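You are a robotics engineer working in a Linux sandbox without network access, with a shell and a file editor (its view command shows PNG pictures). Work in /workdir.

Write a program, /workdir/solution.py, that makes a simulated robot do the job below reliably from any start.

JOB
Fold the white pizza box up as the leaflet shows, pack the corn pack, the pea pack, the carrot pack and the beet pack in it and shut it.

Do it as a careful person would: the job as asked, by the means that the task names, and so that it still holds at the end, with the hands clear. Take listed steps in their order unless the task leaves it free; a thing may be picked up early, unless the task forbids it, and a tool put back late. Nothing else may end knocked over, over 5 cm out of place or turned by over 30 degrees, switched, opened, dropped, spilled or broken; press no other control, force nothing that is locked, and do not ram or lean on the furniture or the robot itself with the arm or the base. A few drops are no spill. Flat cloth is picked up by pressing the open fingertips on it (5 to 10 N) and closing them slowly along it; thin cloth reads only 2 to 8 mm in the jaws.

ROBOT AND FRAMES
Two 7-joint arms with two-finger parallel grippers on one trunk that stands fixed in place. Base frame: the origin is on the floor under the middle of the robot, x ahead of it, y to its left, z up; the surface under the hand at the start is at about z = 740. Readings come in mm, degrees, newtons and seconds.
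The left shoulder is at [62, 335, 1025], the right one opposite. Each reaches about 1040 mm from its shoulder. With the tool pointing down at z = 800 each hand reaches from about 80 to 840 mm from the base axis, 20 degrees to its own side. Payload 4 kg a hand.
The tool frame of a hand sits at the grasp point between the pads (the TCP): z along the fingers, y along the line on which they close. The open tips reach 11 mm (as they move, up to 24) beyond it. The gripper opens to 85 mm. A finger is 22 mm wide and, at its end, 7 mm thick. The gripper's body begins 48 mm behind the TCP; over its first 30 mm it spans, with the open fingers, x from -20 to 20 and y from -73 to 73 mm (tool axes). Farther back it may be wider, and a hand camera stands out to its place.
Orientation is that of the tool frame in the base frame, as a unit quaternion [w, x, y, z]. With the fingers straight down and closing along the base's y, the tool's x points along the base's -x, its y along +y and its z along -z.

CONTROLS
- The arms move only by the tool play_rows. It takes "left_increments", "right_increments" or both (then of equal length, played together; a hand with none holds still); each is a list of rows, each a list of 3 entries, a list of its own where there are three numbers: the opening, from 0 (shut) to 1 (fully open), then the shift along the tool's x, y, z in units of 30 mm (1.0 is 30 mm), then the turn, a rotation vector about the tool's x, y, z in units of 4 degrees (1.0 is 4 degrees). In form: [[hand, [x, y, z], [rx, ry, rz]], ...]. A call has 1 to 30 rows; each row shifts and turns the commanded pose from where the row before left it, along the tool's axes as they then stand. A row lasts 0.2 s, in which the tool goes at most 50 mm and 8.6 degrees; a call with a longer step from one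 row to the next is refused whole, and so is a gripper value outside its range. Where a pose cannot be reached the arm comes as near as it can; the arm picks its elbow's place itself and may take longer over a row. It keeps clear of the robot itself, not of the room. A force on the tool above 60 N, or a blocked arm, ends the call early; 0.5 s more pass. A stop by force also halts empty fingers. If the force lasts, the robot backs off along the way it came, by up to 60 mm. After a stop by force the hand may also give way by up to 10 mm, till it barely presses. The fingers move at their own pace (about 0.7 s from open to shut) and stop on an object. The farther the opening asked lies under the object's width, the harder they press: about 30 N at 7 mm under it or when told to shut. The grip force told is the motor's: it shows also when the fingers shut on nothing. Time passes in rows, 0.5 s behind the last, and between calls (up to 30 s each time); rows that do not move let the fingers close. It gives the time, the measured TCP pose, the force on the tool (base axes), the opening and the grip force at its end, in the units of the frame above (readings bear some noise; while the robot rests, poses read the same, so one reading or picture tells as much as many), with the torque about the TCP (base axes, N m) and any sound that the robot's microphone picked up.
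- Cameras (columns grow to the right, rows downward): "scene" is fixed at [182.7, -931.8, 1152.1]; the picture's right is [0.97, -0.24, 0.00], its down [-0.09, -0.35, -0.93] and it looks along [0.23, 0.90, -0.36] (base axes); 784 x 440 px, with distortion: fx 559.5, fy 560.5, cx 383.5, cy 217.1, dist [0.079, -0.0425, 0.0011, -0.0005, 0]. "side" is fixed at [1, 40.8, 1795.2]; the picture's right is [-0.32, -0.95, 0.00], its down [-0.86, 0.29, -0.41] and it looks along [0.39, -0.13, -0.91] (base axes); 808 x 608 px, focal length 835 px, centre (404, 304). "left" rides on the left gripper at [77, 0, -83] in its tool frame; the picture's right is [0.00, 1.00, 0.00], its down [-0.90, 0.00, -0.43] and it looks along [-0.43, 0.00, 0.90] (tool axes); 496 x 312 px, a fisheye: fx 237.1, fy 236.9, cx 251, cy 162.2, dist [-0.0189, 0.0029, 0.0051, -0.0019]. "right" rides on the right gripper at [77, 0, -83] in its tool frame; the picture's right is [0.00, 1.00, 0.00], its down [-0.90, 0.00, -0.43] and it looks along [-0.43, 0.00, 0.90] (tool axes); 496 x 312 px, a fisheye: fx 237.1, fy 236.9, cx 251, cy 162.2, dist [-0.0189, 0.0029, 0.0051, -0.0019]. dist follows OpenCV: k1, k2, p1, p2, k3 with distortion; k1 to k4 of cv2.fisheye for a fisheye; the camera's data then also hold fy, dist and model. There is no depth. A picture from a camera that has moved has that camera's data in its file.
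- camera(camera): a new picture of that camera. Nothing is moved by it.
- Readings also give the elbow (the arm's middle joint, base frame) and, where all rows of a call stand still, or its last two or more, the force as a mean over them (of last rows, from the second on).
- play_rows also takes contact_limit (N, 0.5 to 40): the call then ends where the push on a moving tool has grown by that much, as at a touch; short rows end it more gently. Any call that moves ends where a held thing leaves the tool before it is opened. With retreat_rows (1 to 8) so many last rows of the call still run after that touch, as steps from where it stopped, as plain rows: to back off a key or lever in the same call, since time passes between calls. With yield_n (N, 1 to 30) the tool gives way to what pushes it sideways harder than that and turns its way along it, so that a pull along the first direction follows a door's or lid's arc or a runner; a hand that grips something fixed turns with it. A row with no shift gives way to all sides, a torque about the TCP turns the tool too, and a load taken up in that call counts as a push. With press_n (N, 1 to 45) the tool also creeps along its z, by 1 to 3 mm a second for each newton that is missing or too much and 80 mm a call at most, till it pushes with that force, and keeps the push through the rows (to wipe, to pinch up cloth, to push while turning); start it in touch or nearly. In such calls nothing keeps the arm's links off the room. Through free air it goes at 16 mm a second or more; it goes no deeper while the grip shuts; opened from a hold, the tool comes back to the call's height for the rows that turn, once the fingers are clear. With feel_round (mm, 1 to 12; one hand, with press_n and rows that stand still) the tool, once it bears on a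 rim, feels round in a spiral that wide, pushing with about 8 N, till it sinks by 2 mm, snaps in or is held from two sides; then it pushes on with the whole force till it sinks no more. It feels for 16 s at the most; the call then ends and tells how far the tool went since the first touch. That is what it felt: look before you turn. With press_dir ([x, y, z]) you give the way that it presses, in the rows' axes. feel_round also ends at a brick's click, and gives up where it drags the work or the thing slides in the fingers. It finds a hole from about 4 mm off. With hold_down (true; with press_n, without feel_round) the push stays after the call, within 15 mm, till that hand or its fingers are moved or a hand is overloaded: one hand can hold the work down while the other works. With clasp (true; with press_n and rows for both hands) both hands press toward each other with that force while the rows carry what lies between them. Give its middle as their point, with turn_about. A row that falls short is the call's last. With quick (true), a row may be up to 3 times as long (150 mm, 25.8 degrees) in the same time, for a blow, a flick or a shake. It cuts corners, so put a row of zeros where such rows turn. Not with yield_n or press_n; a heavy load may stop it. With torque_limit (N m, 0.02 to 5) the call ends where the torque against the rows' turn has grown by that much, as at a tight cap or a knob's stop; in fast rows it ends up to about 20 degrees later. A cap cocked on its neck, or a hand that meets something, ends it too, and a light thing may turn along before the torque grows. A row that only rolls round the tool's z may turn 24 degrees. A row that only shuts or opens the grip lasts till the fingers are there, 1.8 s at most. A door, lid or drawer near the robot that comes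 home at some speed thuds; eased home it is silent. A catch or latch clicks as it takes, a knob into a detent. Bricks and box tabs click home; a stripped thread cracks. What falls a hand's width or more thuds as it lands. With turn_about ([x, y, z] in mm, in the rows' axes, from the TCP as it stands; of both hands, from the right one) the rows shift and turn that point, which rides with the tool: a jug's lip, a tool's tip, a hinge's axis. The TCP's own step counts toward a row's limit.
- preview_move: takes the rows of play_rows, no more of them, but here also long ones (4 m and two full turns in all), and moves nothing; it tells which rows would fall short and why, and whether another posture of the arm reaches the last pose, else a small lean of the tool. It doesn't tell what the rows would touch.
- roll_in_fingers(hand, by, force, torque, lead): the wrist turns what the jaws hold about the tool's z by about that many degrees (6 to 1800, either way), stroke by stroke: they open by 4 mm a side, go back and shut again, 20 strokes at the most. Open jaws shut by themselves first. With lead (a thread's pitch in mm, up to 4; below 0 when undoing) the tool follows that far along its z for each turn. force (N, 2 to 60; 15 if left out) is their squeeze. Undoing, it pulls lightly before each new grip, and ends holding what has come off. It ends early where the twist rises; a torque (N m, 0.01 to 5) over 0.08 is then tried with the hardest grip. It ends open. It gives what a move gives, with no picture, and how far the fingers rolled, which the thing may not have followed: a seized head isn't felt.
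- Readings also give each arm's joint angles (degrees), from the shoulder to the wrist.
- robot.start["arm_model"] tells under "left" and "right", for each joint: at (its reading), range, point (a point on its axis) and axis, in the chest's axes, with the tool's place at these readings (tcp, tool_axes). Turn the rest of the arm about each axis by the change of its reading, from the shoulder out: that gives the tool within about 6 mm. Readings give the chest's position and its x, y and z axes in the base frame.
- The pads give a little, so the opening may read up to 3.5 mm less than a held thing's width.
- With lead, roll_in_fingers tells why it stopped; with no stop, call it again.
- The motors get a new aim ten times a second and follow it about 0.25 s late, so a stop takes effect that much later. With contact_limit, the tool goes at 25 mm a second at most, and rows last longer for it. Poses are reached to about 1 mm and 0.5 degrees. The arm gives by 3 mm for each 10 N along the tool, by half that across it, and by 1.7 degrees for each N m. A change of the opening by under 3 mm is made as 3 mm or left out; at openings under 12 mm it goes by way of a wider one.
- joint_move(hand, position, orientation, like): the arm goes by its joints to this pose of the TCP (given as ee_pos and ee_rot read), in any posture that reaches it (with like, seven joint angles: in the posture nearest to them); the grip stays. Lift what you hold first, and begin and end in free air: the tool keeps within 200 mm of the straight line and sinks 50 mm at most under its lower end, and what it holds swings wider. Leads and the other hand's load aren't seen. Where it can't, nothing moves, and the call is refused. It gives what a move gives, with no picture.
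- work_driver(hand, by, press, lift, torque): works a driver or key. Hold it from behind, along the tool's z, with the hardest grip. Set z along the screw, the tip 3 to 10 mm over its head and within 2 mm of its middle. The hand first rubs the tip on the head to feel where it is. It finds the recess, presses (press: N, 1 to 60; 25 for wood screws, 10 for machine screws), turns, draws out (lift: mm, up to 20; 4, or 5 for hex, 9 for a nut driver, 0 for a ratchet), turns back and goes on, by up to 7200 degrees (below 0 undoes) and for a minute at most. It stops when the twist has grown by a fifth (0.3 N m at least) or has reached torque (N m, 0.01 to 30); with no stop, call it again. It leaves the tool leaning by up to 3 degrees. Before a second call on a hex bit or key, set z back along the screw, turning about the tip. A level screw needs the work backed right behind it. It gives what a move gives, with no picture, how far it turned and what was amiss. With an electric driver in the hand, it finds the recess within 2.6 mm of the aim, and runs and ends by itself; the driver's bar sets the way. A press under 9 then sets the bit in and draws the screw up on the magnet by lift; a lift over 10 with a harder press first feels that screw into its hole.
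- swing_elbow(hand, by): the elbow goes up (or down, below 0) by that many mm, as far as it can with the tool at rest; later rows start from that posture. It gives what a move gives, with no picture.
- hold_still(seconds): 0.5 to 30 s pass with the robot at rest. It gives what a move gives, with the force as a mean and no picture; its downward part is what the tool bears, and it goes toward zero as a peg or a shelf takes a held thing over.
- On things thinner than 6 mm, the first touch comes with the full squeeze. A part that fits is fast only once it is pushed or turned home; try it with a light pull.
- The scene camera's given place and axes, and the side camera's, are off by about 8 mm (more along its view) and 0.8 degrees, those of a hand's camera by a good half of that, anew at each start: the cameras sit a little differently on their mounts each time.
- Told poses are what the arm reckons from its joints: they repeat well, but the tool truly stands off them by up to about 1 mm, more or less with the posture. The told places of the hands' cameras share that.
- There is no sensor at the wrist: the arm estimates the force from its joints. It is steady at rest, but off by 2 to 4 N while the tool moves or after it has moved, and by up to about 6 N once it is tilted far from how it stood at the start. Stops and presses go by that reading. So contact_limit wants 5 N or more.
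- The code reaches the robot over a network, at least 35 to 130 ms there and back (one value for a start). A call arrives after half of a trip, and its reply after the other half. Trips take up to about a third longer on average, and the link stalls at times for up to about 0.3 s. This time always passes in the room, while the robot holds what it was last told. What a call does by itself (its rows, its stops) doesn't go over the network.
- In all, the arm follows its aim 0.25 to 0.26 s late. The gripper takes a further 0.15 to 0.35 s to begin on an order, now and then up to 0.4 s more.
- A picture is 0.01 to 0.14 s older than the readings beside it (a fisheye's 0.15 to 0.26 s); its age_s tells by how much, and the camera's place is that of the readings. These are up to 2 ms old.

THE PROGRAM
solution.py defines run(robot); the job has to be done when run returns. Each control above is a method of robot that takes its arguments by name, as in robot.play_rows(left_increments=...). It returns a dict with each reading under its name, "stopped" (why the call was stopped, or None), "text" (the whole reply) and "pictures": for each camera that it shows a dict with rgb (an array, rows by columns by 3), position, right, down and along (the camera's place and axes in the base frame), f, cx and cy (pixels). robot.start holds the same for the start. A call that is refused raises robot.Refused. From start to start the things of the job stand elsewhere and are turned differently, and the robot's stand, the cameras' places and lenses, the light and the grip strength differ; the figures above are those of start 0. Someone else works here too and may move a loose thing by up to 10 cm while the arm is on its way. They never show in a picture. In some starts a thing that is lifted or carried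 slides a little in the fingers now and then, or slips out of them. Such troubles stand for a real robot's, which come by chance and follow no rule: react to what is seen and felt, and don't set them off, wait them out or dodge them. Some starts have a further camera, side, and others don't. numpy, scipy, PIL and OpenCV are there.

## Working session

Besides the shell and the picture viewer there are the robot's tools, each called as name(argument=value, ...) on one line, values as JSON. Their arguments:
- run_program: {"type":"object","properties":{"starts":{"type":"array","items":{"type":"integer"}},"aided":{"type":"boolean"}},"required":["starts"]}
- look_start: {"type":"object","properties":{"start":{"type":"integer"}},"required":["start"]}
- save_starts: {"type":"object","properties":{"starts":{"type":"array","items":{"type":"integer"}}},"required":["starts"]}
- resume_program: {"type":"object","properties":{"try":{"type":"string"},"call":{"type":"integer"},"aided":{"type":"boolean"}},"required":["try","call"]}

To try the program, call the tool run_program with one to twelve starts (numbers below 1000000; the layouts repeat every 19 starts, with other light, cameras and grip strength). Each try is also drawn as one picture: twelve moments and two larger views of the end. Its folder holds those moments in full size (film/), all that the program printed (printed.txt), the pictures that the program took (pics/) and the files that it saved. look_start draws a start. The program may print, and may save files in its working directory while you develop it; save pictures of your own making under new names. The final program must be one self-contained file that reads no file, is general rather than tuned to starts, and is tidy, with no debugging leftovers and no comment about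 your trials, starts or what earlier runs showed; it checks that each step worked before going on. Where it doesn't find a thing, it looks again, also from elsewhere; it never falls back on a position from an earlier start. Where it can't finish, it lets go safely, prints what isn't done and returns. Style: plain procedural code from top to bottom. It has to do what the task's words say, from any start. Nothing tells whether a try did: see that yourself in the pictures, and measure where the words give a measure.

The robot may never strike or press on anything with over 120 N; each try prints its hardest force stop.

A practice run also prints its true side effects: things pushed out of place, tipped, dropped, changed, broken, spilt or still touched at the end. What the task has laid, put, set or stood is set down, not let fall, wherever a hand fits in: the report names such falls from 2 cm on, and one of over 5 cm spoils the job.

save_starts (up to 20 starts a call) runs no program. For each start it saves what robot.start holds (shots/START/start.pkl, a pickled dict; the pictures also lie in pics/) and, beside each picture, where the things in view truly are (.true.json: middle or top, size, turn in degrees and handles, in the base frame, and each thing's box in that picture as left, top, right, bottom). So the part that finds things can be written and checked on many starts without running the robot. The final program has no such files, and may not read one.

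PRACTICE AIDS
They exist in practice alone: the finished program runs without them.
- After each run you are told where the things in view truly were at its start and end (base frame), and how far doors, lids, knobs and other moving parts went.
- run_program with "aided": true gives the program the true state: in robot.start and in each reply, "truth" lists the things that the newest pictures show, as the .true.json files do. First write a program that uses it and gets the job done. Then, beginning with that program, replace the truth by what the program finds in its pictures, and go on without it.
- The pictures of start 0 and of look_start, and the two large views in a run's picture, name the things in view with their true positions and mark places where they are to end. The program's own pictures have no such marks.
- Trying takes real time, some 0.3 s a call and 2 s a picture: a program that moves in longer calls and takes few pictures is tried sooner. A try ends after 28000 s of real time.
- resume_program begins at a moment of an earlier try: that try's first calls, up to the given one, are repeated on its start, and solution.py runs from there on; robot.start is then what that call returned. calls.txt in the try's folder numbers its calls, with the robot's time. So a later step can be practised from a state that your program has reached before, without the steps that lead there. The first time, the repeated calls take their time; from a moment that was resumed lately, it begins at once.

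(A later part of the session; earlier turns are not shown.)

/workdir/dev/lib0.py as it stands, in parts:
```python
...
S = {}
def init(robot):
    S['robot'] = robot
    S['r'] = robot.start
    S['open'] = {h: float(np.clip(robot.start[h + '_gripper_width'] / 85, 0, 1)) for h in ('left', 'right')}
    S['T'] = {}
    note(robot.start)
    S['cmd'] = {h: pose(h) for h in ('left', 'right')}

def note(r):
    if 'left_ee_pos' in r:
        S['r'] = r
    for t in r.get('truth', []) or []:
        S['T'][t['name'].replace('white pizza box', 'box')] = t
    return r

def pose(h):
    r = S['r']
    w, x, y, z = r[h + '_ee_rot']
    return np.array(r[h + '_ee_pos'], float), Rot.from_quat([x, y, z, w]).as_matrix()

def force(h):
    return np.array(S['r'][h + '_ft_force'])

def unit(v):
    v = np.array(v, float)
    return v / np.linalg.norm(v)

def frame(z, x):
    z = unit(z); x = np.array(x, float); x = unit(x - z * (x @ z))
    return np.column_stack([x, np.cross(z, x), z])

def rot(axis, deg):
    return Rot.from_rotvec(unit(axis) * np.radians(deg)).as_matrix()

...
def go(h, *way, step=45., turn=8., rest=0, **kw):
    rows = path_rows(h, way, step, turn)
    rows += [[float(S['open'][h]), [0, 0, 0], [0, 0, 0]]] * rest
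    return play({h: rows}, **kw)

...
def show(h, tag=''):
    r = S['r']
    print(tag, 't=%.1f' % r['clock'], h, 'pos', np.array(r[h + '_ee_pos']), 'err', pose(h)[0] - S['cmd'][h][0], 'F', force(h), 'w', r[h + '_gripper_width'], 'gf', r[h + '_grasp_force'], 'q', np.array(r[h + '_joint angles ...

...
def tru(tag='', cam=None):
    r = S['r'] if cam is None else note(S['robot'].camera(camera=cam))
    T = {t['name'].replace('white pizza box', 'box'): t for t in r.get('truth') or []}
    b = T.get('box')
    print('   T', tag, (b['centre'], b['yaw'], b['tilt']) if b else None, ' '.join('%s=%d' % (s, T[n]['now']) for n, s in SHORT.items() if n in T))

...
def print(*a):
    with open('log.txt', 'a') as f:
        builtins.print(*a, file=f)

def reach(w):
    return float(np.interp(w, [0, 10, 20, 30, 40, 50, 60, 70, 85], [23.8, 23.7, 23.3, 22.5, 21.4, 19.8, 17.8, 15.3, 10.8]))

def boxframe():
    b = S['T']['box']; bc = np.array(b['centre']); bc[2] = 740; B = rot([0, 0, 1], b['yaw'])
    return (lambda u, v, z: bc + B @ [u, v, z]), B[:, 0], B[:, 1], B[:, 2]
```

```bash
/workdir/lg | sed 's/ q \[.*//'
```

```text
 t=7.4 left pos [513.5 -43.  769. ] err [0.5 0.8 9.4] F [-2.3  4.4 19.7] w 0.0 gf 32.9
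   T  ([483.0, -72.0, 741.0], 180.0, 0) LS=0 RS=0 LF=0 RF=0 LB=0 RB=0 FW=0 WT=0 IW=0 BW=0
xface 1.5
 t=12.4 right pos [341.4 -92.3 765. ] err [-0.6 -0.3  0. ] F [-2.6 -0.6  0.8] w 0.0 gf 33.4
    2 [-2.7 -1.2 -0.7] 0.7 [484.0, -73.0, 741.0] 0
    5 [-0.5 -0.4  0.8] 1.4 [484.0, -73.0, 741.0] 0
    10 [-0.7  1.1 -0.8] 1.4 [484.0, -73.0, 741.0] 0
    20 [ 1.  -0.7 -0.7] 1.4 [484.0, -73.0, 741.0] 0
   T rel ([484.0, -73.0, 741.0], -180.0, 0) LS=0 RS=1 LF=0 RF=0 LB=0 RB=0 FW=0 WT=0 IW=0 BW=0
   T flat ([484.0, -73.0, 741.0], -180.0, 0) LS=0 RS=1 LF=0 RF=0 LB=0 RB=0 FW=0 WT=0 IW=0 BW=0
xface 3
 t=30.0 right pos [342.6 -92.8 764.8] err [-1.9  0.2 -0.2] F [-3.1 -0.1  0. ] w 0.0 gf 33.0
    2 [-3.5  0.3 -1.6] 1.9 [485.0, -73.0, 741.0] 0
    5 [-1.   0.1 -1.3] 1.3 [485.0, -73.0, 741.0] 0
    10 [ 0.1  0.7 -0.9] 1.3 [485.0, -73.0, 741.0] 0
    20 [ 0.8 -0.3 -0.4] 1.3 [485.0, -73.0, 741.0] 0
   T rel ([485.0, -73.0, 741.0], -180.0, 0) LS=0 RS=1 LF=0 RF=0 LB=0 RB=0 FW=0 WT=0 IW=0 BW=0
   T flat ([485.0, -73.0, 741.0], -180.0, 0) LS=0 RS=1 LF=0 RF=0 LB=0 RB=0 FW=0 WT=0 IW=0 BW=0
pad 1.5
 t=45.0 right pos [377.3 -93.4 763.3] err [-0.9 -0.4  0.4] F [-2.4  0.  -0.6] w 49.9 gf 0.8
    2 [-2.2 -1.1 -2.2] 1.8 [485.0, -73.0, 741.0] 0
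    5 [-1.9 -1.7 -2.1] 4.1 [485.0, -73.0, 741.0] 0
    10 [ 0.1  0.6 -0.4] 0.8 [485.0, -73.0, 741.0] 0
    20 [ 1.  -0.4 -1.5] 0.8 [485.0, -73.0, 741.0] 0
   T rel ([485.0, -73.0, 741.0], -180.0, 0) LS=0 RS=0 LF=0 RF=0 LB=0 RB=0 FW=0 WT=0 IW=0 BW=0
pad 3
 t=54.6 right pos [377.6 -93.  763.3] err [-2.1  0.   0.4] F [-3.  -0.7 -0.4] w 50.5 gf 1.9
    2 [-2.8 -0.5 -2.1] 0.9 [485.0, -73.0, 741.0] 0
    5 [-2.8 -1.2 -2.5] 3.3 [485.0, -73.0, 741.0] 0
    10 [-3.2 -0.5 -2.4] 6.6 [485.0, -74.0, 741.0] 0
    20 [-0.6 -0.9  0.5] 0.4 [485.0, -74.0, 741.0] 0
   T rel ([485.0, -74.0, 741.0], -180.0, 0) LS=0 RS=0 LF=0 RF=0 LB=0 RB=0 FW=0 WT=0 IW=0 BW=0
back 1.5
 t=64.5 right pos [347.6 -93.7 765.7] err [-0.4  0.3  0.7] F [-1.1 -0.1 -1.1] w 0.0 gf 25.5
    2 [-0.7  0.  -0.2] 0.4 [485.0, -74.0, 741.0] 0
    5 [ 0.3  0.5 -2.2] 0.4 [485.0, -74.0, 741.0] 0
    10 [ 0.9 -0.4  0.2] 0.4 [485.0, -74.0, 741.0] 0
    20 [-0.3  0.5 -1.5] 0.4 [485.0, -74.0, 741.0] 0
   T rel ([485.0, -74.0, 741.0], -180.0, 0) LS=0 RS=0 LF=0 RF=0 LB=0 RB=0 FW=0 WT=0 IW=0 BW=0
back 3
 t=74.1 right pos [349.1 -94.  766.1] err [-0.4  0.   1.1] F [-1.5 -0.1  1.4] w 0.0 gf 24.7
    2 [-0.1  0.7 -1. ] -0.0 [486.0, -74.0, 741.0] 0
    5 [-1.   0.6 -0.1] -0.0 [486.0, -74.0, 741.0] 0
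    10 [ 0.1  1.8 -0.6] -0.0 [486.0, -74.0, 741.0] 0
    20 [-0.2  0.4 -1. ] -0.0 [486.0, -74.0, 741.0] 0
   T rel ([486.0, -74.0, 741.0], -180.0, 0) LS=0 RS=0 LF=0 RF=0 LB=0 RB=0 FW=0 WT=0 IW=0 BW=0
 t=80.7 left pos [516.1 -44.2 768.9] err [ 3.1 -0.4  9.3] F [ 1.1  1.5 16.9] w 0.0 gf 33.1
```

```bash
cd /workdir/dev && cat > e2.py <<'E'

def run(robot):
    init(robot)
    P, U, V, Z = boxframe()
    go('right', ([350, -300, 950], frame(-Z, U), 0))
    RL = rot(U, 35) @ frame(-Z, -V)
    tip = lambda p, R, o=(0, 0, 24): (p - R @ o, R)
    go('left', tip(P(-50, -30, 100), RL) + (0,), tip(P(-50, -30, 20), RL))
    go('left', tip(P(-50, -30, 9 - 12), RL), step=3); show('left'); tru('', 'side')
    w = 40
    R, o = rot(V, 8) @ frame(-Z, V), (0, w / 2, reach(w))
    pre = 7
    go('right', tip(P(150, 10, 60), R, o) + (w,), tip(P(140, 10, 10), R, o))
    go('right', tip(P(138, 10, 1), R, o), step=3); show('right')
    way = [tip(P(81.5 + (50 - pre) * np.cos(a), 10, 1 + (50 - pre) * np.sin(a)), R, o) for a in np.radians([0, 0, 10, 20, 30, 40])]
    go('right', *way, step=9); show('right'); tru('up', 'scene')
    go('right', tip(P(150, 10, 30), R, o), step=8); tru('rel')
    note(robot.hold_still(seconds=10)); tru('10s')
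    if S['T']['box right side']['now'] < 8: return
    P, U, V, Z = boxframe()
    R = rot(V, 35) @ frame(-Z, -V); o = (0, 7, 24)
    R = rot(V, 35) @ frame(-Z, V); o = (0, -7, 24)
    go('right', tip(P(150, 10, 60), R, o), tip(P(150, 10, 60), R, o) + (0,), rest=4)
    go('right', tip(P(150, 10, 10), R, o), step=15); show('right')
    arc = lambda a, r=38: tip(P(81.5 + r * np.cos(np.radians(a)), 10, max(10, 1 + r * np.sin(np.radians(a)))), R, o)
    a0 = 10
    for a in (50, 70, 90, 105, 120, 135):
        go('right', *[arc(x, 38 if x < 100 else 42) for x in range(a0, a + 1, 5)], step=8, rest=2); show('right', a); tru()
        a0 = max(10, a - 60)
        go('right', *[arc(x) for x in range(a - 10, a0 - 1, -10)], step=8, rest=2); tru('rel')
        note(robot.hold_still(seconds=5)); tru('5s')
    note(robot.hold_still(seconds=30)); tru('30s', 'scene')
    note(robot.hold_still(seconds=30)); tru('30s')
    show('left')
E
cat lib0.py e2.py > ../solution.py
```

```text
(no output)
```

run_program(starts=[14], aided=true)

```text
start 14: the program ran to its end; ended at 26 s after 10 calls; force stops 0; side effects: sampler is still touched; picture: runs/006_start14/film.png
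truly, at the start (base frame, mm): white pizza box middle [483.0, -72.0, 741.0], turned 180.0 degrees; corn pack middle [463.0, 331.0, 753.0], turned -167.0 degrees; white pizza box inside top [483.0, -74.0, 743.0], turned 180.0 degrees; pea pack middle [386.0, 318.0, 753.0], turned -172.0 degrees; carrot pack middle [478.0, 237.0, 753.0], turned -174.0 degrees; beet pack middle [401.0, 224.0, 753.0], turned -168.0 degrees; white pizza box left side middle [589.0, -72.0, 741.0], turned to -0.0 degrees (shut 90.0, open 0.0); white pizza box back wall middle [483.0, -184.0, 741.0], turned to -0.0 degrees (shut 90.0, open 0.0); white pizza box left back ear middle [589.0, -183.0, 741.0], turned to 0.0 degrees (shut 90.0, open 0.0); box folding leaflet middle [762.0, -56.0, 873.0], turned -107.0 degrees; white pizza box front wall middle [483.0, 40.0, 741.0], turned to -0.0 degrees (shut 90.0, open 0.0); white pizza box right side middle [376.0, -72.0, 741.0], turned to -0.0 degrees (shut 90.0, open 0.0); white pizza box left front ear middle [589.0, 40.0, 741.0], turned to -0.0 degrees (shut 90.0, open 0.0); white pizza box right back ear middle [376.0, -183.0, 741.0], turned to 0.0 degrees (shut 90.0, open 0.0); white pizza box wall top middle [483.0, 68.0, 741.0], turned to -0.0 degrees (shut 90.0, open 0.0); white pizza box lid middle [483.0, -290.0, 741.0], turned to 0.0 degrees (shut 90.0, open 0.0)
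truly, at the end (base frame, mm): white pizza box middle [487.0, -73.0, 741.0], turned -179.0 degrees; corn pack middle [463.0, 331.0, 753.0], turned -167.0 degrees; white pizza box inside top [487.0, -75.0, 743.0], turned -179.0 degrees; pea pack middle [386.0, 318.0, 753.0], turned -172.0 degrees; carrot pack middle [478.0, 237.0, 753.0], turned -174.0 degrees; beet pack middle [401.0, 224.0, 753.0], turned -168.0 degrees; white pizza box right side middle [380.0, -74.0, 742.0], turned to 0.0 degrees (shut 90.0, open 0.0); white pizza box left side middle [593.0, -73.0, 742.0], turned to 0.0 degrees (shut 90.0, open 0.0); white pizza box front wall middle [486.0, 38.0, 742.0], turned to 0.0 degrees (shut 90.0, open 0.0); white pizza box left front ear middle [592.0, 40.0, 742.0], turned to 0.0 degrees (shut 90.0, open 0.0); white pizza box wall top middle [485.0, 67.0, 742.0], turned to -0.0 degrees (shut 90.0, open 0.0); white pizza box right back ear middle [381.0, -186.0, 742.0], turned to 0.0 degrees (shut 90.0, open 0.0); white pizza box right front ear middle [379.0, 38.0, 742.0], turned to 0.0 degrees (shut 90.0, open 0.0); white pizza box inner wall middle [485.0, 95.0, 742.0], turned to -0.0 degrees (shut 90.0, open 0.0); white pizza box back wall middle [488.0, -185.0, 742.0], turned to 0.0 degrees (shut 90.0, open 0.0); white pizza box left back ear middle [594.0, -184.0, 742.0], turned to 0.0 degrees (shut 90.0, open 0.0)
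truly, parts that move: white pizza box left side turns from 90 (shut) to 0 (open) degrees: -0 at the start, -0 to -0 on the way, 0 at the end; white pizza box back wall turns from 90 (shut) to 0 (open) degrees: -0 at the start, -0 to -0 on the way, 0 at the end; white pizza box left back ear turns from 90 (shut) to 0 (open) degrees: 0 at the start, 0 to 0 on the way, 0 at the end; white pizza box front wall turns from 90 (shut) to 0 (open) degrees: -0 at the start, -0 to -0 on the way, 0 at the end; white pizza box right side turns from 90 (shut) to 0 (open) degrees: -0 at the start, -0 to -0 on the way, 0 at the end; white pizza box left front ear turns from 90 (shut) to 0 (open) degrees: -0 at the start, -0 to -0 on the way, 0 at the end; white pizza box right back ear turns from 90 (shut) to 0 (open) degrees: 0 at the start, 0 to 0 on the way, 0 at the end; white pizza box wall top turns from 90 (shut) to 0 (open) degrees: -0 at the start, -0 to -0 on the way, -0 at the end
```

```bash
/workdir/lg | sed 's/ LF=.*//'
```

```text
 t=7.4 left pos [533.7 -28.1 768.2] err [ 0.7  0.1 11.5] F [-1.3  6.7 23.2] w 0.0 gf 32.9 q [ 10.  54. -17.  94. -44.  28. -70.]
   T  ([483.0, -72.0, 741.0], 180.0, 0) LS=0 RS=0
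 t=12.3 right pos [361.9 -81.1 765.6] err [0.1 0.9 0.6] F [-1.4 -0.3  4.1] w 40.0 gf 1.0 q [ 13.  46. -45. 122.  70.  39. 161.]
 t=14.3 right pos [385.3 -81.6 792.7] err [-0.1  0.4  0.1] F [-0.4  0.3 -0.6] w 40.0 gf 0.0 q [  8.  44. -49. 118.  64.  43. 170.]
   T up ([487.0, -73.0, 741.0], -179.0, 0) LS=0 RS=0
   T rel ([487.0, -73.0, 741.0], -179.0, 0) LS=0 RS=0
   T 10s ([487.0, -73.0, 741.0], -179.0, 0) LS=0 RS=0
```

```bash
cd /workdir/dev && cat > e2.py <<'E'

def run(robot):
    init(robot)
    P, U, V, Z = boxframe()
    go('right', ([350, -300, 950], frame(-Z, U), 0))
    tip = lambda p, R, o=(0, 0, 24): (p - R @ o, R)
    tru('', 'side')
    for name, tilt, w, z0, pre in (('pad', 3, 75, 0.5, 3), ('pad', 3, 75, 0.5, 5), ('x', 0, 0, 0.2, 3), ('x', 0, 0, 0.2, 5), ('x', 0, 40, 0.5, 4), ('x', -8, 40, 0.5, 4), ('x', -8, 0, 0.2, 6),):
        P, U, V, Z = boxframe()
        RL = rot(U, 30) @ frame(-Z, -V)
        go('left', tip(P(-50, -10, 20), RL) + (0,))
        go('left', tip(P(-50, -10, 8 - 14), RL), step=5)
        P, U, V, Z = boxframe()
        if name == 'pad': R, o = rot(V, tilt) @ frame(-Z, V), (0, w / 2, reach(w))
        else: R, o = rot(V, tilt) @ frame(-Z, U), (-11, 0, reach(w))
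        print(name, tilt, w, z0, pre, force('left'))
        go('right', tip(P(140, 10, 30), R, o) + (w,), tip(P(137, 10, 8), R, o), rest=2)
        go('right', tip(P(137, 10, z0), R, o), step=3); show('right')
        for a in (0, 4, 8, 12):
            s, c = np.sin(np.radians(a)), np.cos(np.radians(a))
            r = 50 - pre - a / 6
            go('right', tip(P(81.5 + r * c, 10, z0 + 50 * s), R, o), step=3)
            print('   ', a, force('right'), pose('right')[0] - S['cmd']['right'][0], S['r']['right_gripper_width'], 'RS', S['T']['box right side']['now'], S['T']['box']['centre'], S['T']['box']['tilt'], force('left'))
        go('right', tip(P(145, 10, 12), R, o), step=8); print('  rel', S['T']['box right side']['now'])
        if S['T']['box right side']['now'] > 0.6:
            go('right', tip(P(145, 10, 30), R, o), tip(P(122, 10, 30), R, o), tip(P(122, 10, 1), R, o), tip(P(122, 10, 30), R, o), step=10); print('  flat', S['T']['box right side']['now'])
E
cat lib0.py e2.py > ../solution.py
```

```text
(no output)
```

run_program(starts=[14], aided=true)

```text
start 14: the program ran to its end; ended at 87 s after 66 calls; force stops 0; side effects: sampler is still touched; picture: runs/007_start14/film.png
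truly, at the start (base frame, mm): white pizza box middle [483.0, -72.0, 741.0], turned 180.0 degrees; corn pack middle [463.0, 331.0, 753.0], turned -167.0 degrees; white pizza box inside top [483.0, -74.0, 743.0], turned 180.0 degrees; pea pack middle [386.0, 318.0, 753.0], turned -172.0 degrees; carrot pack middle [478.0, 237.0, 753.0], turned -174.0 degrees; beet pack middle [401.0, 224.0, 753.0], turned -168.0 degrees; white pizza box left side middle [589.0, -72.0, 741.0], turned to -0.0 degrees (shut 90.0, open 0.0); white pizza box back wall middle [483.0, -184.0, 741.0], turned to -0.0 degrees (shut 90.0, open 0.0); white pizza box left back ear middle [589.0, -183.0, 741.0], turned to 0.0 degrees (shut 90.0, open 0.0); box folding leaflet middle [762.0, -56.0, 873.0], turned -107.0 degrees; white pizza box front wall middle [483.0, 40.0, 741.0], turned to -0.0 degrees (shut 90.0, open 0.0); white pizza box right side middle [376.0, -72.0, 741.0], turned to -0.0 degrees (shut 90.0, open 0.0); white pizza box left front ear middle [589.0, 40.0, 741.0], turned to -0.0 degrees (shut 90.0, open 0.0); white pizza box right back ear middle [376.0, -183.0, 741.0], turned to 0.0 degrees (shut 90.0, open 0.0); white pizza box wall top middle [483.0, 68.0, 741.0], turned to -0.0 degrees (shut 90.0, open 0.0); white pizza box lid middle [483.0, -290.0, 741.0], turned to 0.0 degrees (shut 90.0, open 0.0)
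truly, at the end (base frame, mm): white pizza box middle [501.0, -78.0, 741.0], turned -179.0 degrees; corn pack middle [463.0, 331.0, 753.0], turned -167.0 degrees; white pizza box inside top [501.0, -80.0, 743.0], turned -179.0 degrees; pea pack middle [386.0, 318.0, 753.0], turned -172.0 degrees; carrot pack middle [478.0, 237.0, 753.0], turned -174.0 degrees; beet pack middle [401.0, 224.0, 753.0], turned -168.0 degrees; white pizza box right side middle [394.0, -80.0, 742.0], turned to 0.2 degrees (shut 90.0, open 0.0); white pizza box left side middle [608.0, -75.0, 742.0], turned to 0.1 degrees (shut 90.0, open 0.0); white pizza box front wall middle [498.0, 34.0, 742.0], turned to 0.0 degrees (shut 90.0, open 0.0); white pizza box left front ear middle [605.0, 37.0, 742.0], turned to 0.0 degrees (shut 90.0, open 0.0); white pizza box right back ear middle [397.0, -192.0, 742.0], turned to 0.0 degrees (shut 90.0, open 0.0); white pizza box wall top middle [498.0, 62.0, 742.0], turned to -0.0 degrees (shut 90.0, open 0.0); white pizza box right front ear middle [392.0, 32.0, 742.0], turned to 0.0 degrees (shut 90.0, open 0.0); white pizza box back wall middle [504.0, -190.0, 741.0], turned to 0.0 degrees (shut 90.0, open 0.0); white pizza box left back ear middle [610.0, -187.0, 742.0], turned to 1.4 degrees (shut 90.0, open 0.0); white pizza box inner wall middle [497.0, 90.0, 742.0], turned to -0.0 degrees (shut 90.0, open 0.0)
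truly, parts that move: white pizza box left side turns from 90 (shut) to 0 (open) degrees: -0 at the start, -0 to 0.1 on the way, 0.1 at the end; white pizza box back wall turns from 90 (shut) to 0 (open) degrees: -0 at the start, -0 to -0 on the way, 0 at the end; white pizza box left back ear turns from 90 (shut) to 0 (open) degrees: 0 at the start, 0 to 1.5 on the way, 1.4 at the end; white pizza box front wall turns from 90 (shut) to 0 (open) degrees: -0 at the start, -0 to -0 on the way, 0 at the end; white pizza box right side turns from 90 (shut) to 0 (open) degrees: -0 at the start, -0 to 8.8 on the way, 0.2 at the end; white pizza box left front ear turns from 90 (shut) to 0 (open) degrees: -0 at the start, -0 to -0 on the way, 0 at the end; white pizza box right back ear turns from 90 (shut) to 0 (open) degrees: 0 at the start, 0 to 0 on the way, 0 at the end; white pizza box wall top turns from 90 (shut) to 0 (open) degrees: -0 at the start, -0 to -0 on the way, -0 at the end
```

```bash
/workdir/lg | sed 's/ LF=.*//; s/ q \[.*//'
```

```text
   T  ([483.0, -72.0, 741.0], 180.0, 0) LS=0 RS=0 LB=0 RB=0 BW=0 LID=0 LW=0 RW=0 FL=0
pad 3 75 0.5 3 [-3.7  4.9 25.4]
 t=12.2 right pos [382.8 -81.8 756.5] err [0.1 0.2 0.3] F [ 0.7 -0.4  2.1] w 75.1 gf 0.5
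    0 [-3.8  0.9  3.3] [-2.1  0.8  0.1] 75.7 RS 0.0 [483.0, -72.0, 741.0] 0 [-3.3  4.4 24.8]
    4 [-3.8  0.6 -0.9] [-1.8 -0.4 -1.3] 75.7 RS 2.2 [484.0, -73.0, 741.0] 0 [-2.8  3.6 24.8]
    8 [-4.7 -1.  -0.2] [-2.4 -0.6 -2.2] 75.7 RS 5.3 [485.0, -73.0, 741.0] 0 [-3.3  3.6 25. ]
    12 [-1.  -0.5 -0.7] [ 0.4 -0.3 -0.2] 75.1 RS 0.2 [485.0, -73.0, 741.0] 0 [-2.3  3.4 23.9]
  rel 0.2
pad 3 75 0.5 5 [-6.   6.  25.8]
 t=23.3 right pos [385.  -82.5 756.6] err [0.3 0.5 0.4] F [0.4 0.4 1.3] w 75.1 gf 0.2
    0 [-5.1  0.1 -0.5] [-2.5 -0.4 -0. ] 76.0 RS 0.1 [487.0, -73.0, 741.0] 0 [-3.6  4.8 23.8]
    4 [-3.3  0.5 -2.5] [-2.5 -0.7 -1.4] 75.7 RS 2.3 [487.0, -74.0, 741.0] 0 [-2.2  3.8 23.7]
    8 [-4.6 -1.  -3.2] [-2.8 -0.8 -2.6] 76.0 RS 5.1 [488.0, -74.0, 741.0] 0 [-1.7  3.6 23.2]
    12 [-5.  -0.5 -2. ] [-3.3 -1.  -2.8] 75.7 RS 8.8 [488.0, -74.0, 741.0] 0 [-1.5  3.3 22.6]
  rel -0.0
x 0 0 0.2 3 [-5.2  5.4 26.5]
 t=36.1 right pos [339.3 -83.7 763.9] err [-0.7  0.3 -0.1] F [ 0.3 -0.5 -0.4] w 0.0 gf 22.2
    0 [-4.4  0.3  0.6] [-2.1 -0.6 -0.2] 0.0 RS -0.0 [488.0, -74.0, 741.0] 0 [-3.5  4.  25.9]
    4 [-3.9 -0.3 -2.4] [-3.  -0.7 -2. ] 0.0 RS 1.9 [489.0, -74.0, 741.0] 0 [-3.3  3.9 25.7]
    8 [ 0.4  0.2 -0.9] [ 0.1  0.4 -0.4] 0.0 RS 1.2 [489.0, -75.0, 741.0] 0 [-3.   3.4 25. ]
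    12 [ 0.   0.  -0.4] [ 0.1  0.2 -0.9] 0.0 RS 1.2 [489.0, -75.0, 741.0] 0 [-2.9  3.9 24.8]
  rel 1.2
  flat -0.0
x 0 0 0.2 5 [-4.9  6.  27.7]
 t=50.0 right pos [342.6 -86.5 764. ] err [0.4 0.1 0. ] F [ 1.2 -0.2 -0.5] w 0.0 gf 23.4
    0 [-5.8 -0.8  3.5] [-4.  -0.2 -0.2] 0.0 RS -0.0 [491.0, -75.0, 741.0] 0 [-3.1  4.5 26.2]
    4 [-6.2 -0.7 -1.1] [-3.4 -0.8 -2.6] 0.0 RS 1.1 [492.0, -75.0, 741.0] 0 [-1.9  3.5 25.1]
    8 [-7.3 -1.  -1.5] [-3.5 -0.8 -2.7] 0.0 RS 4.7 [493.0, -75.0, 741.0] 0 [-1.3  3.1 24.3]
    12 [-7.1 -1.1 -1.7] [-4.2 -0.7 -2.5] 0.0 RS 8.3 [493.0, -75.0, 741.0] 0 [-1.   3.2 24.7]
  rel 0.4
x 0 40 0.5 4 [-4.5  7.4 28.5]
 t=60.5 right pos [346.1 -87.8 762.5] err [ 0.9 -0.2  0.6] F [0.7 0.5 2.4] w 40.0 gf 0.4
    0 [-6.8  0.9  3. ] [-2.8 -0.4  0.7] 40.0 RS 0.3 [494.0, -76.0, 741.0] 0 [-1.7  4.4 27.8]
    4 [-5.7 -0.7 -1.3] [-2.5 -0.9 -1.9] 40.0 RS 1.4 [495.0, -76.0, 741.0] 0 [-1.3  3.7 27.2]
    8 [-5.6  0.2 -3. ] [-3.  -1.2 -2.4] 40.0 RS 4.6 [495.0, -77.0, 741.0] 0 [-0.9  3.5 27.1]
    12 [-7.5 -1.3 -4. ] [-3.7 -0.7 -3.6] 40.0 RS 7.6 [496.0, -77.0, 741.0] 0 [-0.3  3.1 27. ]
  rel 0.3
x -8 40 0.5 4 [-4.   4.6 28.7]
 t=71.1 right pos [351.1 -87.9 763.7] err [0.8 0.6 0.5] F [-0.2 -1.4  6.1] w 40.0 gf 0.1
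    0 [-7.8  0.8  4.7] [-3.4 -0.   0.4] 40.0 RS 0.3 [496.0, -76.0, 741.0] 0 [-3.7  4.2 28.1]
    4 [-5.9 -0.2 -2. ] [-2.7 -0.4 -2. ] 40.0 RS 1.4 [497.0, -77.0, 741.0] 0 [-2.2  3.9 26.9]
    8 [-6.2 -1.5 -2.4] [-2.9 -0.8 -2.2] 40.0 RS 5.0 [498.0, -77.0, 741.0] 0 [-1.8  3.6 26.8]
    12 [-5.8 -0.9 -2.8] [-3.4 -1.  -2.6] 40.0 RS 8.5 [498.0, -77.0, 741.0] 0 [-1.6  3.  26.3]
  rel 0.4
x -8 0 0.2 6 [-3.8  5.7 27.4]
 t=81.7 right pos [353.8 -88.7 765.2] err [ 1.2  0.8 -0.1] F [ 1.8 -0.4  1.6] w 0.0 gf 34.7
    0 [-9.4 -1.3  5.7] [-4.1 -0.4 -0.1] 0.0 RS -0.0 [499.0, -77.0, 741.0] 0 [-1.4  4.8 25.6]
    4 [-7.5  1.  -0.3] [-3.5 -1.1 -2.9] 0.0 RS 0.7 [500.0, -78.0, 741.0] 0 [-0.4  4.  24.4]
    8 [-7.2 -0.8 -2.1] [-4.3 -1.2 -2.8] 0.0 RS 4.7 [500.0, -78.0, 741.0] 0 [-0.2  3.9 24.7]
    12 [-6.9 -0.4 -2.2] [-4.2 -1.3 -3. ] 0.0 RS 8.4 [501.0, -78.0, 741.0] 0 [ 0.1  3.3 24.1]
  rel 0.2
```

```bash
cd /workdir/dev && cat > e2.py <<'E'

def run(robot):
    init(robot)
    P, U, V, Z = boxframe()
    go('right', ([350, -300, 950], frame(-Z, U), 0))
    tip = lambda p, R, o=(0, 0, 24): (p - R @ o, R)
    RL = rot(U, 40) @ frame(-Z, -V)
    go('left', tip(P(-55, -20, 100), RL) + (0,), tip(P(-55, -20, 20), RL))
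    go('left', tip(P(-55, -20, 9 - 14), RL), step=5); show('left'); tru('', 'side')
    w = 40
    R, o = rot(V, -3) @ frame(-Z, U), (-11, 0, reach(w))
    pre = 5
    go('right', tip(P(150, 10, 60), R, o) + (w,), tip(P(138, 10, 10), R, o))
    go('right', tip(P(138, 10, .8), R, o), step=3); show('right')
    way = [tip(P(81.5 + (50 - pre - min(2, a * 10)) * np.cos(a), 10, .8 + 50 * np.sin(a) - 8 * a * a), rot(V, -3 + 30 * a * a) @ frame(-Z, U), o) for a in np.radians([0, 10, 20, 30, 40, 50])]
    go('right', *way, step=4); show('right'); tru('up', 'scene')
    go('right', tip(P(150, 10, 30), R, o), step=8); tru('rel')
    note(robot.hold_still(seconds=10)); tru('10s')
    if S['T']['box right side']['now'] < 8: return
    P, U, V, Z = boxframe()
    R = rot(V, 30) @ frame(-Z, U)
    go('right', tip(P(150, 10, 14), R, o), step=15); show('right')
    arc = lambda a, r=36: tip(P(81.5 + r * np.cos(np.radians(a)), 10, max(14, 1 + r * np.sin(np.radians(a)))), R, o)
    a0 = 10
    for a in (70, 90, 105, 120, 135, 150):
        go('right', *[arc(x, 36 if x < 100 else 40) for x in range(a0, a + 1, 5)], step=8, rest=2); show('right', a); tru()
        a0 = max(10, a - 70)
        go('right', *[arc(x) for x in range(a - 10, a0 - 1, -10)], step=8, rest=2); tru('rel')
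        note(robot.hold_still(seconds=5)); tru('5s')
    note(robot.hold_still(seconds=30)); tru('30s', 'scene')
    note(robot.hold_still(seconds=30)); tru('30s')
    show('left')
E
cat lib0.py e2.py > ../solution.py
```

```text
(no output)
```

run_program(starts=[14], aided=true)

```text
start 14: the program ran to its end; ended at 27 s after 10 calls; force stops 0; side effects: sampler is still touched; picture: runs/008_start14/film.png
truly, at the start (base frame, mm): white pizza box middle [483.0, -72.0, 741.0], turned 180.0 degrees; corn pack middle [463.0, 331.0, 753.0], turned -167.0 degrees; white pizza box inside top [483.0, -74.0, 743.0], turned 180.0 degrees; pea pack middle [386.0, 318.0, 753.0], turned -172.0 degrees; carrot pack middle [478.0, 237.0, 753.0], turned -174.0 degrees; beet pack middle [401.0, 224.0, 753.0], turned -168.0 degrees; white pizza box left side middle [589.0, -72.0, 741.0], turned to -0.0 degrees (shut 90.0, open 0.0); white pizza box back wall middle [483.0, -184.0, 741.0], turned to -0.0 degrees (shut 90.0, open 0.0); white pizza box left back ear middle [589.0, -183.0, 741.0], turned to 0.0 degrees (shut 90.0, open 0.0); box folding leaflet middle [762.0, -56.0, 873.0], turned -107.0 degrees; white pizza box front wall middle [483.0, 40.0, 741.0], turned to -0.0 degrees (shut 90.0, open 0.0); white pizza box right side middle [376.0, -72.0, 741.0], turned to -0.0 degrees (shut 90.0, open 0.0); white pizza box left front ear middle [589.0, 40.0, 741.0], turned to -0.0 degrees (shut 90.0, open 0.0); white pizza box right back ear middle [376.0, -183.0, 741.0], turned to 0.0 degrees (shut 90.0, open 0.0); white pizza box wall top middle [483.0, 68.0, 741.0], turned to -0.0 degrees (shut 90.0, open 0.0); white pizza box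 lid middle [483.0, -290.0, 741.0], turned to 0.0 degrees (shut 90.0, open 0.0)
truly, at the end (base frame, mm): white pizza box middle [487.0, -74.0, 741.0], turned -180.0 degrees; corn pack middle [463.0, 331.0, 753.0], turned -167.0 degrees; white pizza box inside top [487.0, -76.0, 743.0], turned -180.0 degrees; pea pack middle [386.0, 318.0, 753.0], turned -172.0 degrees; carrot pack middle [478.0, 237.0, 753.0], turned -174.0 degrees; beet pack middle [401.0, 224.0, 753.0], turned -168.0 degrees; white pizza box left side middle [593.0, -73.0, 742.0], turned to 0.0 degrees (shut 90.0, open 0.0); white pizza box right side middle [380.0, -74.0, 741.0], turned to -0.0 degrees (shut 90.0, open 0.0); white pizza box left front ear middle [593.0, 39.0, 742.0], turned to 0.0 degrees (shut 90.0, open 0.0); white pizza box front wall middle [486.0, 38.0, 742.0], turned to 0.0 degrees (shut 90.0, open 0.0); white pizza box wall top middle [486.0, 66.0, 742.0], turned to -0.0 degrees (shut 90.0, open 0.0); white pizza box right back ear middle [381.0, -186.0, 742.0], turned to 0.0 degrees (shut 90.0, open 0.0); white pizza box right front ear middle [380.0, 38.0, 742.0], turned to 0.0 degrees (shut 90.0, open 0.0); white pizza box inner wall middle [486.0, 94.0, 742.0], turned to -0.0 degrees (shut 90.0, open 0.0); white pizza box left back ear middle [594.0, -185.0, 742.0], turned to 0.0 degrees (shut 90.0, open 0.0); white pizza box back wall middle [487.0, -186.0, 742.0], turned to 0.0 degrees (shut 90.0, open 0.0)
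truly, parts that move: white pizza box left side turns from 90 (shut) to 0 (open) degrees: -0 at the start, -0 to -0 on the way, 0 at the end; white pizza box back wall turns from 90 (shut) to 0 (open) degrees: -0 at the start, -0 to -0 on the way, 0 at the end; white pizza box left back ear turns from 90 (shut) to 0 (open) degrees: 0 at the start, 0 to 0 on the way, 0 at the end; white pizza box front wall turns from 90 (shut) to 0 (open) degrees: -0 at the start, -0 to -0 on the way, 0 at the end; white pizza box right side turns from 90 (shut) to 0 (open) degrees: -0 at the start, -0 to -0 on the way, -0 at the end; white pizza box left front ear turns from 90 (shut) to 0 (open) degrees: -0 at the start, -0 to -0 on the way, 0 at the end; white pizza box right back ear turns from 90 (shut) to 0 (open) degrees: 0 at the start, 0 to 0 on the way, 0 at the end; white pizza box wall top turns from 90 (shut) to 0 (open) degrees: -0 at the start, -0 to -0 on the way, -0 at the end
```

```bash
/workdir/lg | sed 's/ LF=.*//; s/ q \[.*//'
```

```text
 t=7.0 left pos [538.2 -36.1 767.9] err [ 0.2  0.5 14.5] F [-1.6  7.8 25.9] w 0.0 gf 33.3
   T  ([483.0, -72.0, 741.0], 180.0, 0) LS=0 RS=0
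 t=10.8 right pos [335.  -81.4 763.1] err [-0.1  0.6  0.4] F [-0.4  0.1  3.7] w 40.0 gf 0.1
 t=14.4 right pos [355.5 -80.7 789.1] err [-0.7  1.3 -0.3] F [-2.2  0.2  0.7] w 40.0 gf 0.1
   T up ([487.0, -74.0, 741.0], -180.0, 0) LS=0 RS=0
   T rel ([487.0, -74.0, 741.0], -180.0, 0) LS=0 RS=0
   T 10s ([487.0, -74.0, 741.0], -180.0, 0) LS=0 RS=0
```

```bash
cd /workdir/dev && python3 - <<'E'
s=open('e2.py').read()
a=s.index("    way = ["); b=s.index("    go('right', tip(P(150, 10, 30)")
s=s[:a]+"""    for a in np.radians([0, 5, 10, 14, 18, 22, 26, 30, 35, 40, 45, 50]):
        r = 50 - pre - min(3, a * 10)
        go('right', tip(P(81.5 + r * np.cos(a), 10, .5 + r * np.sin(a)), R, o), step=3)
        p, Q = pose('right'); t = p + Q @ o
        W = S['T']['box right side']; d = t - W['pivot']; d = np.array([d @ U, t[2] - 741.4])
        print('   ', round(np.degrees(a)), force('right'), p - S['cmd']['right'][0], 'RS', W['now'], 'tip r,a', np.array([np.hypot(*d), np.degrees(np.arctan2(d[1], d[0]))]), W['pivot'], S['T']['box']['tilt'], force('left'))
    tru('up', 'scene')
"""+s[b:]
open('e2.py','w').write(s)
E
cat lib0.py e2.py > ../solution.py
```

```text
(no output)
```

run_program(starts=[14], aided=true)

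```text
start 14: the program ran to its end; ended at 35 s after 21 calls; force stops 0; side effects: sampler is still touched; picture: runs/009_start14/film.png
truly, at the start (base frame, mm): white pizza box middle [483.0, -72.0, 741.0], turned 180.0 degrees; corn pack middle [463.0, 331.0, 753.0], turned -167.0 degrees; white pizza box inside top [483.0, -74.0, 743.0], turned 180.0 degrees; pea pack middle [386.0, 318.0, 753.0], turned -172.0 degrees; carrot pack middle [478.0, 237.0, 753.0], turned -174.0 degrees; beet pack middle [401.0, 224.0, 753.0], turned -168.0 degrees; white pizza box left side middle [589.0, -72.0, 741.0], turned to -0.0 degrees (shut 90.0, open 0.0); white pizza box back wall middle [483.0, -184.0, 741.0], turned to -0.0 degrees (shut 90.0, open 0.0); white pizza box left back ear middle [589.0, -183.0, 741.0], turned to 0.0 degrees (shut 90.0, open 0.0); box folding leaflet middle [762.0, -56.0, 873.0], turned -107.0 degrees; white pizza box front wall middle [483.0, 40.0, 741.0], turned to -0.0 degrees (shut 90.0, open 0.0); white pizza box right side middle [376.0, -72.0, 741.0], turned to -0.0 degrees (shut 90.0, open 0.0); white pizza box left front ear middle [589.0, 40.0, 741.0], turned to -0.0 degrees (shut 90.0, open 0.0); white pizza box right back ear middle [376.0, -183.0, 741.0], turned to 0.0 degrees (shut 90.0, open 0.0); white pizza box wall top middle [483.0, 68.0, 741.0], turned to -0.0 degrees (shut 90.0, open 0.0); white pizza box lid middle [483.0, -290.0, 741.0], turned to 0.0 degrees (shut 90.0, open 0.0)
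truly, at the end (base frame, mm): white pizza box middle [487.0, -74.0, 741.0], turned -180.0 degrees; corn pack middle [463.0, 331.0, 753.0], turned -167.0 degrees; white pizza box inside top [487.0, -76.0, 743.0], turned -180.0 degrees; pea pack middle [386.0, 318.0, 753.0], turned -172.0 degrees; carrot pack middle [478.0, 237.0, 753.0], turned -174.0 degrees; beet pack middle [401.0, 224.0, 753.0], turned -168.0 degrees; white pizza box left side middle [594.0, -73.0, 742.0], turned to 0.0 degrees (shut 90.0, open 0.0); white pizza box right side middle [381.0, -75.0, 742.0], turned to 0.0 degrees (shut 90.0, open 0.0); white pizza box left front ear middle [593.0, 39.0, 742.0], turned to 0.0 degrees (shut 90.0, open 0.0); white pizza box front wall middle [487.0, 38.0, 742.0], turned to 0.0 degrees (shut 90.0, open 0.0); white pizza box wall top middle [486.0, 66.0, 742.0], turned to -0.0 degrees (shut 90.0, open 0.0); white pizza box right back ear middle [382.0, -186.0, 742.0], turned to 0.0 degrees (shut 90.0, open 0.0); white pizza box right front ear middle [380.0, 38.0, 742.0], turned to 0.0 degrees (shut 90.0, open 0.0); white pizza box inner wall middle [486.0, 94.0, 742.0], turned to -0.0 degrees (shut 90.0, open 0.0); white pizza box left back ear middle [595.0, -185.0, 742.0], turned to 0.0 degrees (shut 90.0, open 0.0); white pizza box back wall middle [488.0, -186.0, 741.0], turned to 0.0 degrees (shut 90.0, open 0.0)
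truly, parts that move: white pizza box left side turns from 90 (shut) to 0 (open) degrees: -0 at the start, -0 to -0 on the way, 0 at the end; white pizza box back wall turns from 90 (shut) to 0 (open) degrees: -0 at the start, -0 to -0 on the way, 0 at the end; white pizza box left back ear turns from 90 (shut) to 0 (open) degrees: 0 at the start, 0 to 0 on the way, 0 at the end; white pizza box front wall turns from 90 (shut) to 0 (open) degrees: -0 at the start, -0 to -0 on the way, 0 at the end; white pizza box right side turns from 90 (shut) to 0 (open) degrees: -0 at the start, -0 to 12.2 on the way, 0 at the end; white pizza box left front ear turns from 90 (shut) to 0 (open) degrees: -0 at the start, -0 to -0 on the way, 0 at the end; white pizza box right back ear turns from 90 (shut) to 0 (open) degrees: 0 at the start, 0 to 0 on the way, 0 at the end; white pizza box wall top turns from 90 (shut) to 0 (open) degrees: -0 at the start, -0 to -0 on the way, -0 at the end
```

```bash
/workdir/lg | sed 's/ LF=.*//; s/ q \[.*//'
```

```text
 t=7.0 left pos [538.2 -36.1 767.9] err [ 0.2  0.5 14.5] F [-1.6  7.8 25.9] w 0.0 gf 33.3
   T  ([483.0, -72.0, 741.0], 180.0, 0) LS=0 RS=0
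 t=10.8 right pos [335.  -81.4 763.1] err [-0.1  0.6  0.4] F [-0.4  0.1  3.7] w 40.0 gf 0.1
    0 [-6.9 -1.   3.8] [-4.  -0.5  0.6] RS -0.0 tip r,a [49.7 -0.5] [402.0, -73.0, 741.0] 0 [-0.5  7.5 27.3]
    5 [-5.8 -0.9 -1.2] [-3.8 -1.2 -2.2] RS 1.2 tip r,a [50.5  0.7] [404.0, -74.0, 742.0] 0 [ 0.4  7.1 27.3]
    10 [-5.6 -1.2 -1.9] [-4.1 -1.6 -2.6] RS 4.8 tip r,a [49.6  4.6] [404.0, -74.0, 742.0] 0 [ 1.2  5.6 27.1]
    14 [-8.2 -1.6 -2.7] [-4.5 -1.7 -2.7] RS 7.6 tip r,a [50.   7.5] [405.0, -74.0, 742.0] 0 [ 1.1  5.  26.6]
    18 [-8.7 -0.9 -1.9] [-4.8 -2.  -3.1] RS 10.2 tip r,a [49.3 10.3] [405.0, -74.0, 742.0] 0 [ 2.1  4.4 26.4]
    22 [-8.3 -1.9 -2.8] [-5.1 -2.  -3.4] RS 12.2 tip r,a [50.1 13.1] [406.0, -75.0, 742.0] 0 [ 2.1  4.5 26.3]
    26 [-0.8 -0.9 -0.8] [ 0.2 -0.3 -0.8] RS 0.0 tip r,a [45.3 21.7] [406.0, -75.0, 741.0] 0 [ 2.3  4.2 26.5]
    30 [ 0.6  0.5 -0.6] [0.1 0.4 0.1] RS 0.0 tip r,a [45.4 26.3] [406.0, -75.0, 741.0] 0 [ 2.4  4.2 26.5]
    35 [-0.3  0.7  0.2] [ 0.6 -0.2 -0.3] RS 0.0 tip r,a [44.6 30.8] [406.0, -75.0, 741.0] 0 [ 2.3  4.4 26.4]
    40 [ 0.8 -0.3  0.3] [ 0.6  0.3 -0.3] RS 0.0 tip r,a [44.3 35.6] [406.0, -75.0, 741.0] 0 [ 2.4  4.3 26.3]
    45 [ 0.1  1.1 -0.7] [ 0.4  0.2 -0. ] RS 0.0 tip r,a [44.4 40.4] [406.0, -75.0, 741.0] 0 [ 2.4  4.5 26.3]
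    50 [ 0.3 -0.1 -0.4] [ 0.2  0.1 -0. ] RS 0.0 tip r,a [44.3 44.9] [406.0, -75.0, 741.0] 0 [ 2.3  4.4 26.4]
   T up ([487.0, -74.0, 741.0], -180.0, 0) LS=0 RS=0
   T rel ([487.0, -74.0, 741.0], -180.0, 0) LS=0 RS=0
   T 10s ([487.0, -74.0, 741.0], -180.0, 0) LS=0 RS=0
```

```bash
cd /workdir/dev && cat > e2.py <<'E'

def run(robot):
    init(robot)
    P, U, V, Z = boxframe()
    go('right', ([350, -300, 950], frame(-Z, U), 0))
    tip = lambda p, R, o=(0, 0, 24): (p - R @ o, R)
    RL = rot(U, 45) @ frame(-Z, -V)
    go('left', tip(P(-55, -40, 100), RL) + (0,), tip(P(-55, -40, 20), RL))
    go('left', tip(P(-55, -40, 9 - 14), RL), step=5); show('left'); tru('', 'side')
    w = 50
    o = np.array([-11, 0, reach(w)])
    def two(A, B, tilt):
        # A, B: (r, z) of the two finger edges
        a, b = P(81.5 + A[0], 0, A[1]), P(81.5 + B[0], 0, B[1])
        d = a - b; y = unit(d - V * np.sqrt((w + 4) ** 2 - d @ d))
        z = rot(V, tilt) @ -Z; z = unit(z - y * (y @ z))
        return tip((a + b) / 2, np.column_stack([np.cross(y, z), y, z]), o)
    def st(tag):
        p, Q = pose('right'); t = p + Q @ o
        W = S['T']['box right side']; d = t - W['pivot']; d = np.array([d @ U, t[2] - 741.4])
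        print('   ', tag, force('right'), p - S['cmd']['right'][0], 'RS', W['now'], 'tip r,a', np.array([np.hypot(*d), np.degrees(np.arctan2(d[1], d[0]))]), W['pivot'], S['T']['box']['tilt'], force('left'))
    go('right', two((60, 60), (66, 60), 0) + (w,), two((57, 10), (63, 10), 0))
    for A, B, t in (((57, .3), (63, .3), 0), ((45, .3), (51, .3), 0), ((43.5, 9), (49, 1), 0), ((48, 9), (43, 2), 0), ((43, 5), (43, 5), 10), ((40, 10), (40, 10), 20)):
        go('right', two(A, B, t), step=3, turn=3); st((A, B, t))
    def arc(a, tilt=25, r=50, ov=8):
        a = np.radians(a); t = np.radians(tilt)
        if a + t < np.pi / 2: q = (r * np.cos(a) - ov * np.sin(t) - 2, max(11, 1 + r * np.sin(a) - ov * np.cos(t)))
        else: q = ((r - ov) * np.cos(a) - 2, 1 + (r - ov) * np.sin(a))
        return two(q, q, tilt)
    a0 = 20
    for a in (30, 45, 60, 75, 90, 105, 120, 135, 150):
        go('right', *[arc(x) for x in range(a0, a + 1, 5)], step=8, rest=2); st(a)
        if S['T']['box right side']['now'] < 8: return
        a0 = max(20, a - 70)
        if a < 45: continue
        go('right', *[arc(x) for x in range(a - 5, a0 - 1, -10)], step=12, rest=2); st('   rel')
    note(robot.hold_still(seconds=5)); tru('5s')
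    note(robot.hold_still(seconds=20)); tru('20s', 'scene')
E
cat lib0.py e2.py > ../solution.py
```

```text
(no output)
```

run_program(starts=[14], aided=true)

```text
start 14: the program ran to its end; ended at 22 s after 13 calls; force stops 0; side effects: sampler is still touched; picture: runs/010_start14/film.png
truly, at the start (base frame, mm): white pizza box middle [483.0, -72.0, 741.0], turned 180.0 degrees; corn pack middle [463.0, 331.0, 753.0], turned -167.0 degrees; white pizza box inside top [483.0, -74.0, 743.0], turned 180.0 degrees; pea pack middle [386.0, 318.0, 753.0], turned -172.0 degrees; carrot pack middle [478.0, 237.0, 753.0], turned -174.0 degrees; beet pack middle [401.0, 224.0, 753.0], turned -168.0 degrees; white pizza box left side middle [589.0, -72.0, 741.0], turned to -0.0 degrees (shut 90.0, open 0.0); white pizza box back wall middle [483.0, -184.0, 741.0], turned to -0.0 degrees (shut 90.0, open 0.0); white pizza box left back ear middle [589.0, -183.0, 741.0], turned to 0.0 degrees (shut 90.0, open 0.0); box folding leaflet middle [762.0, -56.0, 873.0], turned -107.0 degrees; white pizza box front wall middle [483.0, 40.0, 741.0], turned to -0.0 degrees (shut 90.0, open 0.0); white pizza box right side middle [376.0, -72.0, 741.0], turned to -0.0 degrees (shut 90.0, open 0.0); white pizza box left front ear middle [589.0, 40.0, 741.0], turned to -0.0 degrees (shut 90.0, open 0.0); white pizza box right back ear middle [376.0, -183.0, 741.0], turned to 0.0 degrees (shut 90.0, open 0.0); white pizza box wall top middle [483.0, 68.0, 741.0], turned to -0.0 degrees (shut 90.0, open 0.0); white pizza box lid middle [483.0, -290.0, 741.0], turned to 0.0 degrees (shut 90.0, open 0.0)
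truly, at the end (base frame, mm): white pizza box middle [489.0, -74.0, 741.0], turned -179.0 degrees; corn pack middle [463.0, 331.0, 753.0], turned -167.0 degrees; white pizza box inside top [489.0, -76.0, 743.0], turned -179.0 degrees; pea pack middle [386.0, 318.0, 753.0], turned -172.0 degrees; carrot pack middle [478.0, 237.0, 753.0], turned -174.0 degrees; beet pack middle [401.0, 224.0, 753.0], turned -168.0 degrees; white pizza box right side middle [382.0, -76.0, 742.0], turned to 0.7 degrees (shut 90.0, open 0.0); white pizza box left front ear middle [593.0, 40.0, 742.0], turned to 0.0 degrees (shut 90.0, open 0.0); white pizza box left side middle [596.0, -72.0, 742.0], turned to 0.0 degrees (shut 90.0, open 0.0); white pizza box front wall middle [487.0, 37.0, 742.0], turned to 0.0 degrees (shut 90.0, open 0.0); white pizza box wall top middle [486.0, 66.0, 742.0], turned to -0.0 degrees (shut 90.0, open 0.0); white pizza box right front ear middle [380.0, 36.0, 742.0], turned to 0.0 degrees (shut 90.0, open 0.0); white pizza box right back ear middle [385.0, -188.0, 742.0], turned to 0.0 degrees (shut 90.0, open 0.0); white pizza box inner wall middle [486.0, 94.0, 742.0], turned to -0.0 degrees (shut 90.0, open 0.0); white pizza box left back ear middle [598.0, -183.0, 742.0], turned to 0.0 degrees (shut 90.0, open 0.0); white pizza box back wall middle [491.0, -186.0, 742.0], turned to 0.0 degrees (shut 90.0, open 0.0)
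truly, parts that move: white pizza box left side turns from 90 (shut) to 0 (open) degrees: -0 at the start, -0 to -0 on the way, 0 at the end; white pizza box back wall turns from 90 (shut) to 0 (open) degrees: -0 at the start, -0 to -0 on the way, 0 at the end; white pizza box left back ear turns from 90 (shut) to 0 (open) degrees: 0 at the start, 0 to 0 on the way, 0 at the end; white pizza box front wall turns from 90 (shut) to 0 (open) degrees: -0 at the start, -0 to -0 on the way, 0 at the end; white pizza box right side turns from 90 (shut) to 0 (open) degrees: -0 at the start, -0 to 15.2 on the way, 0.7 at the end; white pizza box left front ear turns from 90 (shut) to 0 (open) degrees: -0 at the start, -0 to -0 on the way, 0 at the end; white pizza box right back ear turns from 90 (shut) to 0 (open) degrees: 0 at the start, 0 to 0 on the way, 0 at the end; white pizza box wall top turns from 90 (shut) to 0 (open) degrees: -0 at the start, -0 to -0 on the way, -0 at the end
```

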